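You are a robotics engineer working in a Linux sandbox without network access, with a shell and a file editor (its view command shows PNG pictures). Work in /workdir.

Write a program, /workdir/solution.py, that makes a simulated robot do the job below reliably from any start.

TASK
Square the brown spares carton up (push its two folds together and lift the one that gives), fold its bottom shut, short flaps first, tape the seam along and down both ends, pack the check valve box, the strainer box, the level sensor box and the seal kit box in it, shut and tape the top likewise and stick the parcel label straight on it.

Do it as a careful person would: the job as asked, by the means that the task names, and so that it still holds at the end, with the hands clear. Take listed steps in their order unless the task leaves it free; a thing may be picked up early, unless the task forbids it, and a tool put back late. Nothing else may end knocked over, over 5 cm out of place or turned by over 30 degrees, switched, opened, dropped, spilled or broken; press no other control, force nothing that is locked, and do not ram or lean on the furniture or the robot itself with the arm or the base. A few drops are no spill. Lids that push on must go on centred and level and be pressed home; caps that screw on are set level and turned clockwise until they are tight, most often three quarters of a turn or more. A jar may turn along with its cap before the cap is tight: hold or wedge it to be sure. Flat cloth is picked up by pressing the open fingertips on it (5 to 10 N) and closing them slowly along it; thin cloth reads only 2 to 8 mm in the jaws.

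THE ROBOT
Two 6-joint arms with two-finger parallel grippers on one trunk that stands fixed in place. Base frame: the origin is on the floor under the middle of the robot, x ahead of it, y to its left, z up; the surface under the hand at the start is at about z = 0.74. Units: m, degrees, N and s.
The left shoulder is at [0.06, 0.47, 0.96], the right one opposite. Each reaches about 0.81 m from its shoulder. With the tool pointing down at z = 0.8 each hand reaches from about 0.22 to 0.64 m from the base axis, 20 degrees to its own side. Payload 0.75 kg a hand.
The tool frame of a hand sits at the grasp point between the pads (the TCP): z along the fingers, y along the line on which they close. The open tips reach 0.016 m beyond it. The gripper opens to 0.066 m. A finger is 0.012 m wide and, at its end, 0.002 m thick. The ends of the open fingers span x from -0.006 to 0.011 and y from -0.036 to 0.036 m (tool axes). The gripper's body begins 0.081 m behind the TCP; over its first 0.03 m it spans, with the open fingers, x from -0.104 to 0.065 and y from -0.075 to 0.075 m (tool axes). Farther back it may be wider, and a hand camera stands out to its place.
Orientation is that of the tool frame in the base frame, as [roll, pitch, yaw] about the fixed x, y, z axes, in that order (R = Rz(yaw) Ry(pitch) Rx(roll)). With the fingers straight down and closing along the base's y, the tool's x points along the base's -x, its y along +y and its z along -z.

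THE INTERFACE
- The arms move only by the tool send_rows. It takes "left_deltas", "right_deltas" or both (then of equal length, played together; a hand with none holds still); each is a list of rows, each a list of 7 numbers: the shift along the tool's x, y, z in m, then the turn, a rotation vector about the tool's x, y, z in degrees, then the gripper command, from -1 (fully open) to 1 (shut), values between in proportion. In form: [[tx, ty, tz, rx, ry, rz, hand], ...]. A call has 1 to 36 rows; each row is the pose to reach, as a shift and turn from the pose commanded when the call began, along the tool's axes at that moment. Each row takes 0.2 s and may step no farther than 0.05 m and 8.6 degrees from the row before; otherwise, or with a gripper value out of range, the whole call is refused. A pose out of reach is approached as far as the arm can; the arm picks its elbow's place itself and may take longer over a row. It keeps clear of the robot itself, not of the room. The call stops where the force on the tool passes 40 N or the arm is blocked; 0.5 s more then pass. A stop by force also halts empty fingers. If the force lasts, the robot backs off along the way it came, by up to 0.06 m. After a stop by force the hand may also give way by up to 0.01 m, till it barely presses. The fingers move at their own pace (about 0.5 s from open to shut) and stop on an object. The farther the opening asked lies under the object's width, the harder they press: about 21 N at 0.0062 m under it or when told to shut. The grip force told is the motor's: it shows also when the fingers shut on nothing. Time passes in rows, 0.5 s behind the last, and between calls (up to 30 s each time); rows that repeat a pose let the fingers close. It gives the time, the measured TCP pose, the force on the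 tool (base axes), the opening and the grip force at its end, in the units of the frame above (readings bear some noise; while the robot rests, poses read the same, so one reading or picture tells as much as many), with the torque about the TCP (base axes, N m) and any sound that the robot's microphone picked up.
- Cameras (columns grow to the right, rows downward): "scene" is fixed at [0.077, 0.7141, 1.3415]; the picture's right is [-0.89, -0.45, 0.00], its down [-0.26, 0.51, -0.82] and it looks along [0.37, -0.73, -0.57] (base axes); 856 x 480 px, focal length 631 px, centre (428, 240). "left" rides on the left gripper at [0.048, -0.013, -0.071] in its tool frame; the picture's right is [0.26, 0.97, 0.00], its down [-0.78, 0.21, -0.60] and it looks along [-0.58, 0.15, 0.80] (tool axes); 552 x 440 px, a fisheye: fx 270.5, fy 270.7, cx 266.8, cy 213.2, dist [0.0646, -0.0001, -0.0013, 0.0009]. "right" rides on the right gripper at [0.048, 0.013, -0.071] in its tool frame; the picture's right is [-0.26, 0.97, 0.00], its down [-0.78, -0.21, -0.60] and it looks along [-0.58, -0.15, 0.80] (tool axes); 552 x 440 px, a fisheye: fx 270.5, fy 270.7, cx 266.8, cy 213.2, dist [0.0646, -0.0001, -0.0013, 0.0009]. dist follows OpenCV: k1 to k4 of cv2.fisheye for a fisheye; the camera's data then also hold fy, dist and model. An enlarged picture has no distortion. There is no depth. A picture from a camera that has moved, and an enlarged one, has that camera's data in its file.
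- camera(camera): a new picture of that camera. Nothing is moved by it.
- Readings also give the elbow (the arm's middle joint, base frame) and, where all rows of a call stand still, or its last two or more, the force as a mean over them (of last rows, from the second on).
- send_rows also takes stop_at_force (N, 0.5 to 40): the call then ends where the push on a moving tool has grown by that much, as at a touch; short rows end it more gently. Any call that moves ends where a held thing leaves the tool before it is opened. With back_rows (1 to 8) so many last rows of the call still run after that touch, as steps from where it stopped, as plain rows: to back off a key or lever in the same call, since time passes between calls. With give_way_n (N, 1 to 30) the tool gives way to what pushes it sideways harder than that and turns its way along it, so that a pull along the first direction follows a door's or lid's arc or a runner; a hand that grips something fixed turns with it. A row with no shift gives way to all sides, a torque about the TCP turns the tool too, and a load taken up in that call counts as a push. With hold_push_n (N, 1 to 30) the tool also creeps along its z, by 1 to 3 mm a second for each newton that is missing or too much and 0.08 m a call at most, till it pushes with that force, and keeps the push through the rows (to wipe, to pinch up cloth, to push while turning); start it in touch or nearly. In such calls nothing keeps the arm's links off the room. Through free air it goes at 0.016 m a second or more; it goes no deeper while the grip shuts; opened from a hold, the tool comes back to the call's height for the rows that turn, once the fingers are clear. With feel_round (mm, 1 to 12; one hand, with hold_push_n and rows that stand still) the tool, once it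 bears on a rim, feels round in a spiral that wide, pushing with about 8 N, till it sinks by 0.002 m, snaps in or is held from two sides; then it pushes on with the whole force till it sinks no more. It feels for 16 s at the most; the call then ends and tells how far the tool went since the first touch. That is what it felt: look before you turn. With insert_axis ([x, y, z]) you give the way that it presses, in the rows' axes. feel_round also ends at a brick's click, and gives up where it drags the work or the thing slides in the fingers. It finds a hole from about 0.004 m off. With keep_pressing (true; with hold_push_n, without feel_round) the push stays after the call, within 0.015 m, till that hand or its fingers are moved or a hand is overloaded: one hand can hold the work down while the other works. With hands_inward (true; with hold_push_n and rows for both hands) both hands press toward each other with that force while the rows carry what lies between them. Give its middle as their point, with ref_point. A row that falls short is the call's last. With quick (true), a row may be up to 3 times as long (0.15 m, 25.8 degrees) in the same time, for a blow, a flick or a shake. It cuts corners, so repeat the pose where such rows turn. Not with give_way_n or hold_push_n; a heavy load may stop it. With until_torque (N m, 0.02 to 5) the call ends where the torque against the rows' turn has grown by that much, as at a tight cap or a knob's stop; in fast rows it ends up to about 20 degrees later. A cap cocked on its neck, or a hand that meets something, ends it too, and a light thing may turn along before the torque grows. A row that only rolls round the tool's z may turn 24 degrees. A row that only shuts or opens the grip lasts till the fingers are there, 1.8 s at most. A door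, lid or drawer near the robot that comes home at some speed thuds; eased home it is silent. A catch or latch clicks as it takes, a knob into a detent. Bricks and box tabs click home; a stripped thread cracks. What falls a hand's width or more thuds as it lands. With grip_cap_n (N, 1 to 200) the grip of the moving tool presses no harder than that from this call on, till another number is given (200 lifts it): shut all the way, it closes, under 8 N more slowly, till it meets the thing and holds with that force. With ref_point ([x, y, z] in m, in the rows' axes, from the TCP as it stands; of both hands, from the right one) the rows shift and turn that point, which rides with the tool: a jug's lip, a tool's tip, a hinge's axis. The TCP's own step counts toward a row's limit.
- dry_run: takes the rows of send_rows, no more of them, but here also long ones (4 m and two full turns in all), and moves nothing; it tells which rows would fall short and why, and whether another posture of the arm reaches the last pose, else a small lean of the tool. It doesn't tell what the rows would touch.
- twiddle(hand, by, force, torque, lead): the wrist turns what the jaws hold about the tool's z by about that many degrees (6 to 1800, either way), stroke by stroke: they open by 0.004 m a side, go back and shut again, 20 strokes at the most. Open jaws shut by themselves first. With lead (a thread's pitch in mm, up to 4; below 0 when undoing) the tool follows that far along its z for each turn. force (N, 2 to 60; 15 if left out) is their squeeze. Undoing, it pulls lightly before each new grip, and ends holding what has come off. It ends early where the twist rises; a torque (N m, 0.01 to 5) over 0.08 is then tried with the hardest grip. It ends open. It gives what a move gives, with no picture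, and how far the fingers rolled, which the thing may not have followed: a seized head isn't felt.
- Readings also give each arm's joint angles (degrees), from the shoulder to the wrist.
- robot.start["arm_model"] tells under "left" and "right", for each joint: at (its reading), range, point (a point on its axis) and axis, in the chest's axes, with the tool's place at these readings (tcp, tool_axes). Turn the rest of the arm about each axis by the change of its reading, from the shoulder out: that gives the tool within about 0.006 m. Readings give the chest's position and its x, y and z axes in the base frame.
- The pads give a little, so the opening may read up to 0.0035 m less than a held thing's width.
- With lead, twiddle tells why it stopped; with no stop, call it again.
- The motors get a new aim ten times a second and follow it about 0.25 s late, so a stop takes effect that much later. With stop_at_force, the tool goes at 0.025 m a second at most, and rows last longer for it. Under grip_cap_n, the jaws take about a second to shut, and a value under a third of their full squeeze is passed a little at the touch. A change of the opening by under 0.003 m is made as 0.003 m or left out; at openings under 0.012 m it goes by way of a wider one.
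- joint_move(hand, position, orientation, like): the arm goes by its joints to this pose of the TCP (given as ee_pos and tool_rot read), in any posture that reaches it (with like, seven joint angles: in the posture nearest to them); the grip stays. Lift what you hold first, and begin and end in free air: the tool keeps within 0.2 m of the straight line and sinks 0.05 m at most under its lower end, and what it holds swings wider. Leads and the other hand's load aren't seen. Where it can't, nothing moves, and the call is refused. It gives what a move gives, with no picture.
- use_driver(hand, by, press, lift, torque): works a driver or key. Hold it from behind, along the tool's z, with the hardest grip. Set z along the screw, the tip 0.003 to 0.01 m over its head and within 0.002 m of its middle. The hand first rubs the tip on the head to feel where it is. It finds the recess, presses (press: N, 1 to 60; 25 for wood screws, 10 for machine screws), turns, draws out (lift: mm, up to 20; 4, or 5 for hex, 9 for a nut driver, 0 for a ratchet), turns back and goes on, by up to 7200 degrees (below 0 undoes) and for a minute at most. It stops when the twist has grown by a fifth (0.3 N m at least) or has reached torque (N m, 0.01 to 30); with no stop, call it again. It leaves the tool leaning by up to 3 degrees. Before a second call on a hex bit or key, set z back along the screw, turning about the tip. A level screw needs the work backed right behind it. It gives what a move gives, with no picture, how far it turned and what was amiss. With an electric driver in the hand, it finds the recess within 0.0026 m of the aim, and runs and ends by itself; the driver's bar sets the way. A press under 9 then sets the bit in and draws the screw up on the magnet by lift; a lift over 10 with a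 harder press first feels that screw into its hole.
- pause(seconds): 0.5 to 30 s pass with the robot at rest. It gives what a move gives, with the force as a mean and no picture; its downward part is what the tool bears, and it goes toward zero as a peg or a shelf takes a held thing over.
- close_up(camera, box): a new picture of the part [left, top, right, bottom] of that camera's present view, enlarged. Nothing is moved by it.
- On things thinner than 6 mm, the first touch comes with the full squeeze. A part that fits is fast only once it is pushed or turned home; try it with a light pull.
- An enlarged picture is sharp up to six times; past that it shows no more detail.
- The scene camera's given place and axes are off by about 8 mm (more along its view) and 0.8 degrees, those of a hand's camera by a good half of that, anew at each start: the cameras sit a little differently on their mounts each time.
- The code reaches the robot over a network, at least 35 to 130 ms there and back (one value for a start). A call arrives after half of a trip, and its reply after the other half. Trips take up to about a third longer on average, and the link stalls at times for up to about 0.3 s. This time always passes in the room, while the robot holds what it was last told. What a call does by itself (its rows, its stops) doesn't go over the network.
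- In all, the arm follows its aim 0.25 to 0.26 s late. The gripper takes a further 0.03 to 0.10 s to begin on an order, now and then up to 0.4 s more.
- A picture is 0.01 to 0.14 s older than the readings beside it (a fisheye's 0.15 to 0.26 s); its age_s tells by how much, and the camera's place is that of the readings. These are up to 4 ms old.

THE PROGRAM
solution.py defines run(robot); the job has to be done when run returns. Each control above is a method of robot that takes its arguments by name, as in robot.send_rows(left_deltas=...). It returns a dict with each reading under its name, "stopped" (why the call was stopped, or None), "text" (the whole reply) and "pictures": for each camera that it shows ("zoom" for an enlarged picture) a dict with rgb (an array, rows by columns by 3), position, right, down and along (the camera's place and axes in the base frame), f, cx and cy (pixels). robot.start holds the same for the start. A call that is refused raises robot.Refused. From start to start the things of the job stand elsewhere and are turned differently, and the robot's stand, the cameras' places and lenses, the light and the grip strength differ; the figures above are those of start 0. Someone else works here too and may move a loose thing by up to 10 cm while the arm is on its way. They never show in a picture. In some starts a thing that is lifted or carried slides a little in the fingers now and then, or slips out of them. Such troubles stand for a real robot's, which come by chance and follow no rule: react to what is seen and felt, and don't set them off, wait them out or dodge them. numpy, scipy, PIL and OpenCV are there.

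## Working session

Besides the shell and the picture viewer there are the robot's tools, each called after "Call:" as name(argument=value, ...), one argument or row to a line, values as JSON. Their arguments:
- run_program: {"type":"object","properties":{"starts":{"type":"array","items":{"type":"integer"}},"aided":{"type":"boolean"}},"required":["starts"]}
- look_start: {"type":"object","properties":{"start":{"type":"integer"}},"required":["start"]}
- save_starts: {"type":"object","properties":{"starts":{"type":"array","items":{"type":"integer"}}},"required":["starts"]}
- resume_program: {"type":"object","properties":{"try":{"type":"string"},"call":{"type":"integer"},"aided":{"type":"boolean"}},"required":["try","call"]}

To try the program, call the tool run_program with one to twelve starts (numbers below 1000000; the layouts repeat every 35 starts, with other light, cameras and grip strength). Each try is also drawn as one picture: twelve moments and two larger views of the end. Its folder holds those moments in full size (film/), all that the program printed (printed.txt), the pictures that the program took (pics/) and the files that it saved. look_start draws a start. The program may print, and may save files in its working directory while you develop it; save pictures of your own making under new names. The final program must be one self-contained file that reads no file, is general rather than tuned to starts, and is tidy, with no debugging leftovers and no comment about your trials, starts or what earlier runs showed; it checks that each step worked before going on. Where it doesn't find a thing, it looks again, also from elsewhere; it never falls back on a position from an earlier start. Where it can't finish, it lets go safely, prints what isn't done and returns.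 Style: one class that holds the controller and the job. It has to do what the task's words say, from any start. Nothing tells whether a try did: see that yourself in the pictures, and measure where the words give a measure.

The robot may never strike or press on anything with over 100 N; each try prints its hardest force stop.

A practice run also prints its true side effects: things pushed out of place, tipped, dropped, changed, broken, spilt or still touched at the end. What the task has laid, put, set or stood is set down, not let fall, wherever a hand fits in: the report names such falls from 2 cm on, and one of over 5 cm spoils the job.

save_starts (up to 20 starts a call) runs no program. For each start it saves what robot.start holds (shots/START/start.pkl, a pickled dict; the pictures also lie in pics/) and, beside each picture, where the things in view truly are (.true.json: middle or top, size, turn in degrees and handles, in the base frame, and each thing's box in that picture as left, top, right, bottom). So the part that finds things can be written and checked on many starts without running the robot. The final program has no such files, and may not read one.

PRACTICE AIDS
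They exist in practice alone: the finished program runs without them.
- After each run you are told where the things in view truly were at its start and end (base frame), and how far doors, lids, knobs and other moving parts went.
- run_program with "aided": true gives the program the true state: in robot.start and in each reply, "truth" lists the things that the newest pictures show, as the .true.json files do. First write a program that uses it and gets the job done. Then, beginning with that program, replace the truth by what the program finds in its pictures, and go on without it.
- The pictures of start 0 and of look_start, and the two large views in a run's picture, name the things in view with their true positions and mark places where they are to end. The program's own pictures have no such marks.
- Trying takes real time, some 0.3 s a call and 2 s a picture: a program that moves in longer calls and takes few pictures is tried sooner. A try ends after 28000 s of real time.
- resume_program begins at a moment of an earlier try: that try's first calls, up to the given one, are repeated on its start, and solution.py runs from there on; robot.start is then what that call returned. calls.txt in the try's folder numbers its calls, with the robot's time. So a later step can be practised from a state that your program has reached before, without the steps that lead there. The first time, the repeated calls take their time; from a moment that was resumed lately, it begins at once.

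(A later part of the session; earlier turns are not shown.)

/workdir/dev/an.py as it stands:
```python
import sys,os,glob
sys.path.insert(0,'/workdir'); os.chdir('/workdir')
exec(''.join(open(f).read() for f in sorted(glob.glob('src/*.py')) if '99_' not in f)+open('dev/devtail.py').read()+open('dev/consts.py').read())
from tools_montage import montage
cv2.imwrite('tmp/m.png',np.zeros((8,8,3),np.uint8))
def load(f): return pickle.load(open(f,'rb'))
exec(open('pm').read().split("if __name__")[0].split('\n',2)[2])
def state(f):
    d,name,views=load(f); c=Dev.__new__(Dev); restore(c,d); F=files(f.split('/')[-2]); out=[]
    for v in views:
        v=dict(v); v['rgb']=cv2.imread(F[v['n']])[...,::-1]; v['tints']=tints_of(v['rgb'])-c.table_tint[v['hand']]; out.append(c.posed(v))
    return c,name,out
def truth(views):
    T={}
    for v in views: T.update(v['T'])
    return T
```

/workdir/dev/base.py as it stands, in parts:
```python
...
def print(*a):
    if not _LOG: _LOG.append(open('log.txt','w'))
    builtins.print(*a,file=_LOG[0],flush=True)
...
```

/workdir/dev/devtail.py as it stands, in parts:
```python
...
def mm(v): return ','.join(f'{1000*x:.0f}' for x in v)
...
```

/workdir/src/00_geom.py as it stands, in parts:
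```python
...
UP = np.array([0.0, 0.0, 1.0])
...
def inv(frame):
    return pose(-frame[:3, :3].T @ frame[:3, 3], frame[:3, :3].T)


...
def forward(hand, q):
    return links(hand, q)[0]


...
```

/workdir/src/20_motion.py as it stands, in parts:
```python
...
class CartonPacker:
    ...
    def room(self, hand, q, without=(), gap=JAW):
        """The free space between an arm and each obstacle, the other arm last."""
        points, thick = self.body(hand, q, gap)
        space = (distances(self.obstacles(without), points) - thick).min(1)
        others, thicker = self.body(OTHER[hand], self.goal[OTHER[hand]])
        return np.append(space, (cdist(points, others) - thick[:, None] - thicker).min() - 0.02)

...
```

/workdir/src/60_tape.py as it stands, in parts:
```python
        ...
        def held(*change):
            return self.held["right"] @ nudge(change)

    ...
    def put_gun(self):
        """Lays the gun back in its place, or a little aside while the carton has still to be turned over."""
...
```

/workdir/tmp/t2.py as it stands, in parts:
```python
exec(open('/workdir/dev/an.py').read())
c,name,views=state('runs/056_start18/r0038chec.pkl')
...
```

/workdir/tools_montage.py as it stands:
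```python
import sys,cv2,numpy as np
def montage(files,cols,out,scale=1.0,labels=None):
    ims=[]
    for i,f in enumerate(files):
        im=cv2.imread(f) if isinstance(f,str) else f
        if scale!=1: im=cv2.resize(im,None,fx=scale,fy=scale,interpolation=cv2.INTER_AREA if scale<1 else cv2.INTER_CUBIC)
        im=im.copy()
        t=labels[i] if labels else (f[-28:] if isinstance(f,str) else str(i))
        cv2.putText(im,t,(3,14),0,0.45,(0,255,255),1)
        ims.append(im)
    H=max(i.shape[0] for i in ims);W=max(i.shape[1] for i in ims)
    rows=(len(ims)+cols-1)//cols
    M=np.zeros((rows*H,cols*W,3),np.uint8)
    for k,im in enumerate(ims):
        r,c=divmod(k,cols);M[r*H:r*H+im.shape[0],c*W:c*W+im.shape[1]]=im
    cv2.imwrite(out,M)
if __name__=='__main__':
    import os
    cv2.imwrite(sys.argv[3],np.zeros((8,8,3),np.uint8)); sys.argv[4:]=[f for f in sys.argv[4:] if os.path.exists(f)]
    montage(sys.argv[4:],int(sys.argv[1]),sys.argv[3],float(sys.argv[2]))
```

View /workdir/runs/057_start19/film.png

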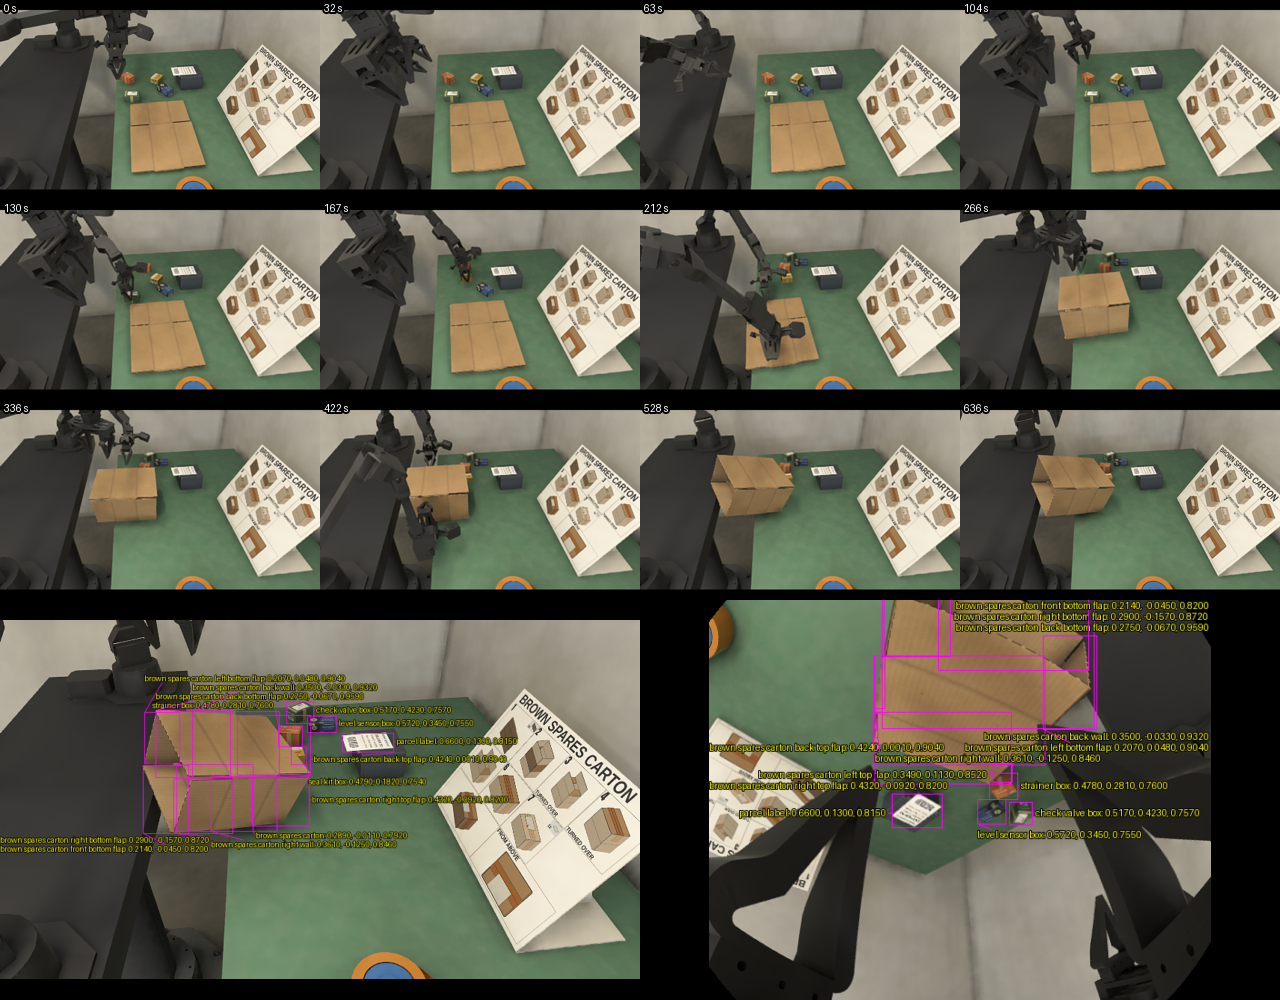

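```bash
cd /workdir && echo S18; ./lg2 057_start18 | sed -n '/== shortsb/,/TROUBLE 287/p' | cut -c1-150; echo S8; ./lg2 057_start8 | sed -n '/== shortst/,/== tapet/p' | grep -v 'rip\|lag' | cut -c1-150; echo S21; ./lg2 057_start21 | sed -n '/== tapeb/,/== flip/p' | cut -c1-130; echo S2;  ./lg2 057_start2 | sed -n '/== splay/,/== pack/p' | grep -v lag| cut -c1-110; grep -h ' held ' runs/057_start*/log.txt | grep -v STOP | grep -v TROUB | cut -c1-100
```

```text
S18
== shortsb tries 1 call 146 t 350 wall 386
 [150] carto clo 51/53 mv 1,-2,-2 err -3,1,-5,-1 form [3, -3, -1, 63] w88 B0/0/85/88 T././0/-0
 lag fold_l 7
 lag fold_l 7
 lag fold_l 10
 lag fold_l 13
 [179] carto ins 68 mv 4,1,-3 err -2,0,-0,-0 form [0, 90, 90, 90] w89 B90/90/90/90 T4/1/0/.
 [181] gun clo 55 mv -2,-0,0 err -5,-3,1,1
 [188] held -39,-13,-8 [  2.4 -10.3   0.5] roller mv 19,3,-30 err c -7,-7,5 h -7,-9,4
 ~ 191 tape_sea45 1rip
 ~ 192 tape_sea46 2rip
 ~ 196 tape_sea49 1snap 1rip
 ~ 200 tape_sea55 4rip
 ~ 204 tape_sea58 1rip
 ~ 206 tape_sea60 1rip
 ~ 209 tape_sea63 1snap
 [211] held -43,-14,-8 [ 0.7 -1.2 -1.1] roller mv 4,3,-1 err c -9,-2,3 h -7,-5,3
 [220] carto ins 64 mv -16,1,3 err -1,4,1,-0 form [0, 93, 90, 90] w89 B90/90/92/92 T1/./0/.
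 [220] tape 0.76
 [222] tape 1.00
 [224] tape 1.00
 [233] carto ins 66 mv -1,-0,-0 err -1,4,0,-0 form [0, 90, 90, 90] w89 B90/90/92/92 T2/2/0/.
 [235] gun clo 54 mv 4,-2,-1 err -6,-3,0,0
 [243] held -43,-12,-9 [-1.2 -0.5  1.4] roller mv 1,-6,-4 err c -7,-6,2 h -10,-4,3
 ~ 246 tape_sea45 1rip
 ~ 247 tape_sea46 2rip
 ~ 250 tape_sea48 1rip
 ~ 251 tape_sea49 3rip
 ~ 255 tape_sea55 4rip
 ~ 259 tape_sea58 1rip
 ~ 261 tape_sea60 1rip
 ~ 264 tape_sea63 1snap
 [266] held -47,-12,-7 [-0.8 -0.9 -0.7] roller mv 2,-1,2 err c -4,-3,-0 h -9,2,-0
 STOP 267 over_gun11 stopped in row 15 (right hand): the held thing left the tool; the commanded pose is now the measured one
 ~ 267 over_gun11 1thud
 TROUBLE 267 stopped in row 15 (right hand): the held thing left the tool; the comm ['shut_and1945', 'put_gun1715', 'over_gun1679']
 [277] carto ins 58 mv -4,-1,1 err -2,3,1,1 form [1, 91, 90, 90] w89 B90/90/90/90 T1/2/0/.
 [277] tape 1.00
 [279] tape 1.00
 [281] tape 1.00
== tapeb tries 2 call 281 t 686 wall 807
 [285] carto clo 46/41/13/12/12/11/12/3 mv -0,-1,-0 err -2,3,0,0 form [1, 94, 93, 90] w89 B90/90/90/90 T././0/-0
 STOP 286 turn_ove25 stopped in row 3 (right hand): the force on the tool passed its limit at 47 N (the readings are from after the
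 STOP 287 turn_ove25 stopped in row 3 (right hand): the force on the tool passed its limit at 47 N (the readings are from after the
 TROUBLE 287 stopped in row 3 (right hand): the force on the tool passed its limit  ['turn_upr1949', 'turn_ove1401', 'both985']
S8
== shortst tries 1 call 417 t 970 wall 1068
 [421] carto clo 66 mv 1,0,-1 err 0,3,-2,-1 form [-1, -40, -43, 86] w89 B././90/90 T-41/-41/87/83
 [449] carto ins 83 mv 6,9,-2 err 3,6,1,-0 form [-1, 90, 90, 90] w89 B90/90/90/. T90/90/90/90
 [451] gun clo 61 mv 4,-6,1 err -2,4,2,0
 STOP 457 take_gun11 stopped in row 7 (right hand): the held thing left the tool; the commanded pose is now the measured one
 TROUBLE 457 stopped in row 7 (right hand): the held thing left the tool; the comma ['shut_and1943', 'take_gun1692', 'glide2125']
 [466] carto ins 64 mv 1,-2,-1 err 4,4,3,-0 form [-1, 94, 92, 90] w89 B90/90/90/. T53/53/88/88
 [466] tape 0.00
 [468] tape 0.00
 [470] tape 0.00
 [477] carto ins 84 mv -1,0,0 err 3,5,2,0 form [-1, 90, 90, 90] w89 B90/90/90/. T90/90/90/90
 [479] gun clo 47/43/31/48 mv -34,-20,-5 err -2,5,3,-1
 [481] gun clo 66 mv -1,-0,1 err -3,5,2,-0
 [489] held -47,-12,-6 [-2.7 -5.7  1.6] roller mv 14,-11,-9 err c -7,3,0 h -11,5,2
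 SHORT 509 tape_sea61 right row 2 (row 2: the arm would meet the robot's body; short by 0.004 m and 0.0 degrees)
 SHORT 510 tape_sea61 right row 1 (row 1: the arm would meet the robot's body; short by 0.006 m and 2.0 degrees)
 TROUBLE 510 right hand out of reach, approached as far as the arm can ['shut_and1944', 'tape_sea1796', 'roll1760']
 ~ 517 over_gun11 1snap
 [526] carto ins 47/37/47/7/7/36/6/6 mv -1,0,-0 err 3,5,1,-0 form [-1, 90, 87, 90] w89 B90/90/90/. T90/90/90/90
 [526] tape 1.00
 [528] tape 1.00
 [530] tape 1.00
== tapet tries 2 call 530 t 1227 wall 1390
S21
== tapeb tries 1 call 241 t 603 wall 701
 [245] carto clo 52/47/25/16/19/11/6/14 mv -2,-3,0 err 2,-1,1,0 form [2, 90, 88, 90] w87 B90/90/90/90 T././0/-0
 STOP 249 turn_ove28 stopped in row 7 (left hand): the force on the tool passed its limit at 40 N (the readings are from after the
 hold 231
 STOP 252 turn_ove31 stopped in row 2 (right hand): the force on the tool passed its limit at 40 N (the readings are from after th
 hold 227
 [263] carto ins 6/5/34/5 mv -3,-66,8 err 1,0,0,-0 form [1, 0, 2, 0] w87 B90/90/90/90 T6/-0/1/-1
 [263] tape 1.00
 [263] carto is_ 51/50/24/10 mv -0,0,0 err 1,1,-2,-0 form [2, 89, 90, 90] w87 B90/90/90/90 T6/-0/1/-1
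 [267] carto clo 48/11/5/11 mv -0,1,0 err 1,1,1,0 form [2, 90, 93, 90] w87 B90/90/90/90 T././1/-1
 STOP 272 turn_ove28 stopped in row 7 (left hand): the force on the tool passed its limit at 40 N (the readings are from after the
 hold 227
 hold 226
 [285] carto ins 51/53/22/27 mv -2,-6,-3 err 1,5,-1,0 form [-3, 2, 2, 0] w87 B90/90/90/90 T5/0/1/-1
 [285] tape 0.00
== flip tries 2 call 285 t 720 wall 829
S2
== splay tries 1 call 287 t 693 wall 826
 [290] carto ins 57 mv 2,1,-0 err -0,6,2,0 form [-1, -40, -43, 1] w90 B90/90/90/. T-40/-40/0/-0
 [292] check clo 73 mv -7,2,-1 err -7,-2,1,0
 [295] check con 1/48/8/7 mv -34,-52,-180 err -11,0,-0,-0
 TROUBLE 295 the check valve is no longer where it was ['pack_box1969', 'pack1639', 'take_box1548']
 [301] carto ins 60 mv -2,-1,-0 err -2,4,1,0 form [0, -43, -43, 0] w90 B90/90/90/90 T-40/-40/0/-0
 [301] in check False
 [301] in strai True
 [301] in level False
 [301] in seal  False
 [304] check ins 20/73/11/8 mv -4,-0,180 err -7,0,1,-1
 [306] carto ins 57 mv 1,1,0 err -1,5,2,0 form [-1, -41, -43, 1] w90 B90/90/90/. T-40/-40/0/-0
 [308] check clo 72 mv -1,-2,0 err -8,-2,1,-0
 [311] check con 68 mv 1,-0,-0 err -7,-2,-1,-1
 [322] level ins 56 mv 6,-4,1 err -3,-1,-5,2
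 [324] carto ins 56 mv -0,1,-0 err -1,6,2,-0 form [-1, -40, -43, 2] w90 B90/90/90/. T-40/-40/0/-0
 [326] level clo 56 mv -1,1,-2 err -4,1,-2,-0
 [328] level con 56 mv 3,0,-1 err -1,1,-5,-1
 [343] seal  ins 49 mv 0,-1,2 err -1,5,-2,1
 [345] carto ins 60 mv 1,0,0 err 0,7,2,0 form [-1, -40, -43, 2] w90 B90/90/90/. T-40/-40/0/-0
 [347] seal  clo 51 mv -2,-0,-0 err -4,5,-2,1
 [349] seal  con 41 mv 0,-0,0 err -3,5,-3,1
 [366] carto ins 66 mv -2,-1,0 err -2,6,1,0 form [0, -42, -44, 1] w90 B90/90/90/90 T-40/-40/0/-0
 [366] in check True
 [366] in strai False
 [374] strai is_ 37/37/11 err -2,5,0,0
 [374] in level True
 [374] in seal  True
 [377] strai ins 54 mv -0,-0,0 err -3,5,-2,0
 [379] carto ins 61 mv 1,1,-0 err -1,6,2,0 form [-1, -40, -44, 2] w90 B90/90/90/. T-40/-40/0/-0
 [381] strai clo 60 mv 1,0,-1 err -2,5,-2,-0
 [383] strai con 56 mv -0,-1,-0 err -3,4,-3,-0
 [399] carto ins 68 mv -0,-1,-0 err -2,4,2,-0 form [-1, -42, -44, 1] w90 B90/90/90/90 T-40/-40/0/-0
 [399] in check True
 [399] in strai True
 [399] in level True
 [399] in seal  True
== pack tries 3 call 399 t 907 wall 1054
 [189] held -47,-12,-7 [-2.5 -0.   1.8] roller mv 0,-11,2 err c -2,-3,-0 h -5,1,1
 [212] held -54,-12,-6 [-0.7  0.7 -0.4] roller mv 1,-2,7 err c -0,-2,-2 h -4,2,-2
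 [306] held -46,-12,-7 [-2.4  0.   1.7] roller mv -0,-10,1 err c 4,1,-1 h 2,4,0
 [331] held -48,-13,-7 [ 1.2  0.5 -1.1] roller mv -1,4,2 err c 4,1,-1 h 1,3,-1
 [188] held -39,-13,-8 [  2.4 -10.3   0.5] roller mv 19,3,-30 err c -7,-7,5 h -7,-9,4
 [211] held -43,-14,-8 [ 0.7 -1.2 -1.1] roller mv 4,3,-1 err c -9,-2,3 h -7,-5,3
 [243] held -43,-12,-9 [-1.2 -0.5  1.4] roller mv 1,-6,-4 err c -7,-6,2 h -10,-4,3
 [266] held -47,-12,-7 [-0.8 -0.9 -0.7] roller mv 2,-1,2 err c -4,-3,-0 h -9,2,-0
 [216] held -47,-12,-5 [-3.5  0.2  1.7] roller mv -2,-13,4 err c -5,-4,-4 h -9,0,-1
 [239] held -49,-12,-6 [ 0.5  0.1 -0.5] roller mv 1,2,1 err c -6,-3,-3 h -8,1,-3
 [461] held -46,-12,-4 [-2.7  1.1  1.6] roller mv -6,-11,5 err c -6,-4,-4 h -9,-1,-3
 [485] held -47,-12,-4 [ 0.8  0.3 -0.8] roller mv -1,4,1 err c -6,-4,-3 h -10,1,-2
 [205] held -50,-13,-3 [-2.9  2.3  1.4] roller mv -8,-11,11 err c -3,2,-0 h -6,6,1
 [228] held -50,-12,-3 [ 0.4 -0.1 -0.8] roller mv -0,3,-0 err c -4,3,-0 h -8,8,-0
 [440] held -46,-12,-6 [-2.7 -6.1  1.7] roller mv 14,-11,-12 err c -3,1,1 h -7,4,2
 [187] held -48,-14,-8 [-2.4 -2.7  1.5] roller mv 8,-11,-4 err c 0,-1,-5 h -3,1,-4
 [210] held -52,-15,-9 [ 0.7  2.7 -1.1] roller mv -4,3,8 err c 0,-3,-4 h -3,-2,-4
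 [238] held -51,-13,-6 [-3.1  0.6  1.6] roller mv 0,-12,7 err c -6,2,-1 h -10,5,0
 [262] held -51,-14,-6 [ 1.6 -0.  -1.5] roller mv -1,6,-1 err c -7,3,-1 h -10,6,-2
 [489] held -47,-12,-6 [-2.7 -5.7  1.6] roller mv 14,-11,-9 err c -7,3,0 h -11,5,2
```

```bash
cd /workdir && sed -n '265,269p' runs/057_start18/calls.txt | cut -c1-300; cat > tmp/t3.py <<'EOF'
exec(open('/workdir/dev/an.py').read())
for f in ['runs/057_start18/r0266held.pkl','runs/057_start18/r0211held.pkl','runs/057_start0/r0210held.pkl']:
    c,name,views=state(f); c.robot=type('R',(),{'Refused':Exception})
    class Stop(BaseException): pass
    def follow(paths,*a,**k):
        p=paths['right']; print(f,len(p))
        for i,q in enumerate(p):
            if i%2: continue
            T=forward('right',q); G=T@inv(c.held['right']); r=c.room('right',q); names=[n for n,b in c.blocks.items() for _ in b]+['arm']
            g=T[:3,:3].T@(-UP); tq=np.cross(c.load['right'][1],g*4.4)
            print(i+1,q.round().astype(int),'G',mm(G[:3,3]),'g_gun',(G[:3,:3].T@-UP).round(1),'tq',tq.round(2),names[r.argmin()],int(1000*r.min()))
        raise Stop
    c.follow=follow
    try: c.put_gun()
    except Stop: pass
EOF
export OMP_NUM_THREADS=1; timeout 500 python3 tmp/t3.py; ./pm 057_start18 3 0.8 243 266 273
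```

```text
265 661.5 s send_rows
266 661.6 s camera
267 666.0 s send_rows
268 667.4 s send_rows
269 669.3 s send_rows
runs/057_start18/r0266held.pkl 30
1 [  8   1  75  25  75 -16] G 483,-331,1134 g_gun [ 1.   0.2 -0. ] tq [ 0.   -0.04 -0.02] carton 81
3 [ 5  1 78 28 72 -9] G 492,-341,1117 g_gun [ 0.9  0.4 -0. ] tq [ 0.03 -0.05 -0.04] carton 74
5 [ 2  2 81 30 69 -1] G 500,-352,1101 g_gun [ 0.9  0.5 -0.1] tq [ 0.05 -0.06 -0.07] carton 70
7 [-1  3 83 32 66  6] G 508,-364,1085 g_gun [ 0.8  0.5 -0.2] tq [ 0.07 -0.08 -0.09] carton 67
9 [-3  4 86 34 63 13] G 517,-377,1071 g_gun [ 0.7  0.6 -0.3] tq [ 0.08 -0.1  -0.11] carton 67
11 [-6  4 89 37 60 21] G 525,-392,1056 g_gun [ 0.7  0.7 -0.3] tq [ 0.09 -0.12 -0.13] carton 75
13 [-9  5 92 39 57 28] G 532,-409,1042 g_gun [ 0.6  0.7 -0.4] tq [ 0.09 -0.15 -0.14] carton 87
15 [-12   6  95  41  54  36] G 539,-428,1028 g_gun [ 0.5  0.7 -0.5] tq [ 0.09 -0.17 -0.15] carton 100
17 [-15   7  98  44  51  43] G 545,-449,1014 g_gun [ 0.4  0.6 -0.6] tq [ 0.09 -0.2  -0.15] carton 115
19 [-18   7 101  46  48  50] G 550,-472,1000 g_gun [ 0.3  0.6 -0.7] tq [ 0.07 -0.22 -0.14] carton 136
21 [-21   8 104  48  45  58] G 552,-497,985 g_gun [ 0.3  0.5 -0.8] tq [ 0.06 -0.24 -0.13] leaflet 143
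23 [-24   9 107  51  42  65] G 553,-524,969 g_gun [ 0.2  0.4 -0.9] tq [ 0.04 -0.25 -0.12] leaflet 130
25 [-27  10 110  53  39  73] G 550,-553,952 g_gun [ 0.2  0.3 -0.9] tq [ 0.01 -0.27 -0.1 ] leaflet 135
27 [-30  10 113  55  36  80] G 543,-583,935 g_gun [ 0.2  0.2 -1. ] tq [-0.01 -0.28 -0.08] table 146
29 [-33  11 116  58  34  87] G 533,-613,916 g_gun [ 0.2  0.1 -1. ] tq [-0.03 -0.28 -0.05] table 123
runs/057_start18/r0211held.pkl 32
1 [ 13  -9  89  21  58 -12] G 468,-321,1143 g_gun [ 1.   0.2 -0. ] tq [-0.   -0.04 -0.01] carton 92
3 [ 9 -9 91 24 57 -4] G 474,-334,1132 g_gun [ 0.9  0.4 -0. ] tq [ 0.02 -0.04 -0.04] carton 94
5 [ 6 -8 93 27 55  3] G 481,-347,1121 g_gun [ 0.9  0.5 -0.1] tq [ 0.04 -0.05 -0.07] carton 99
7 [ 2 -8 95 30 53 11] G 488,-361,1112 g_gun [ 0.8  0.6 -0.1] tq [ 0.06 -0.07 -0.1 ] arm 106
9 [-1 -8 97 32 51 19] G 496,-376,1104 g_gun [ 0.7  0.7 -0.2] tq [ 0.07 -0.08 -0.13] carton 117
11 [-5 -7 99 35 49 26] G 503,-394,1097 g_gun [ 0.6  0.8 -0.3] tq [ 0.08 -0.1  -0.15] carton 129
13 [ -8  -7 101  38  47  34] G 511,-413,1090 g_gun [ 0.5  0.8 -0.4] tq [ 0.09 -0.12 -0.16] carton 140
15 [-12  -6 103  41  45  41] G 518,-434,1084 g_gun [ 0.3  0.8 -0.5] tq [ 0.09 -0.15 -0.17] carton 156
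17 [-15  -6 106  44  43  49] G 524,-458,1078 g_gun [ 0.2  0.8 -0.6] tq [ 0.09 -0.17 -0.17] carton 177
19 [-19  -5 108  46  41  57] G 528,-484,1072 g_gun [ 0.1  0.7 -0.7] tq [ 0.08 -0.19 -0.17] carton 194
21 [-22  -5 110  49  39  64] G 531,-513,1066 g_gun [ 0.   0.6 -0.8] tq [ 0.06 -0.21 -0.16] leaflet 211
23 [-25  -5 112  52  37  72] G 532,-544,1059 g_gun [-0.1  0.5 -0.8] tq [ 0.05 -0.22 -0.14] leaflet 211
25 [-29  -4 114  55  35  80] G 529,-576,1051 g_gun [-0.1  0.4 -0.9] tq [ 0.03 -0.24 -0.12] leaflet 234
27 [-32  -4 116  57  33  87] G 523,-610,1042 g_gun [-0.2  0.3 -0.9] tq [ 0.01 -0.25 -0.09] stand 221
29 [-34   0 117  59  32  91] G 522,-630,1006 g_gun [-0.1  0.2 -1. ] tq [-0.01 -0.25 -0.07] stand 196
31 [-34   8 117  59  32  91] G 524,-631,944 g_gun [-0.   0.1 -1. ] tq [-0.03 -0.26 -0.05] stand 168Traceback (most recent call last):
  File "/workdir/tmp/t3.py", line 3, in <module>
    c,name,views=state(f); c.robot=type('R',(),{'Refused':Exception})
                 ~~~~~^^^
  File "<string>", line 9, in state
  File "<string>", line 6, in load
FileNotFoundError: [Errno 2] No such file or directory: 'runs/057_start0/r0210held.pkl'
```

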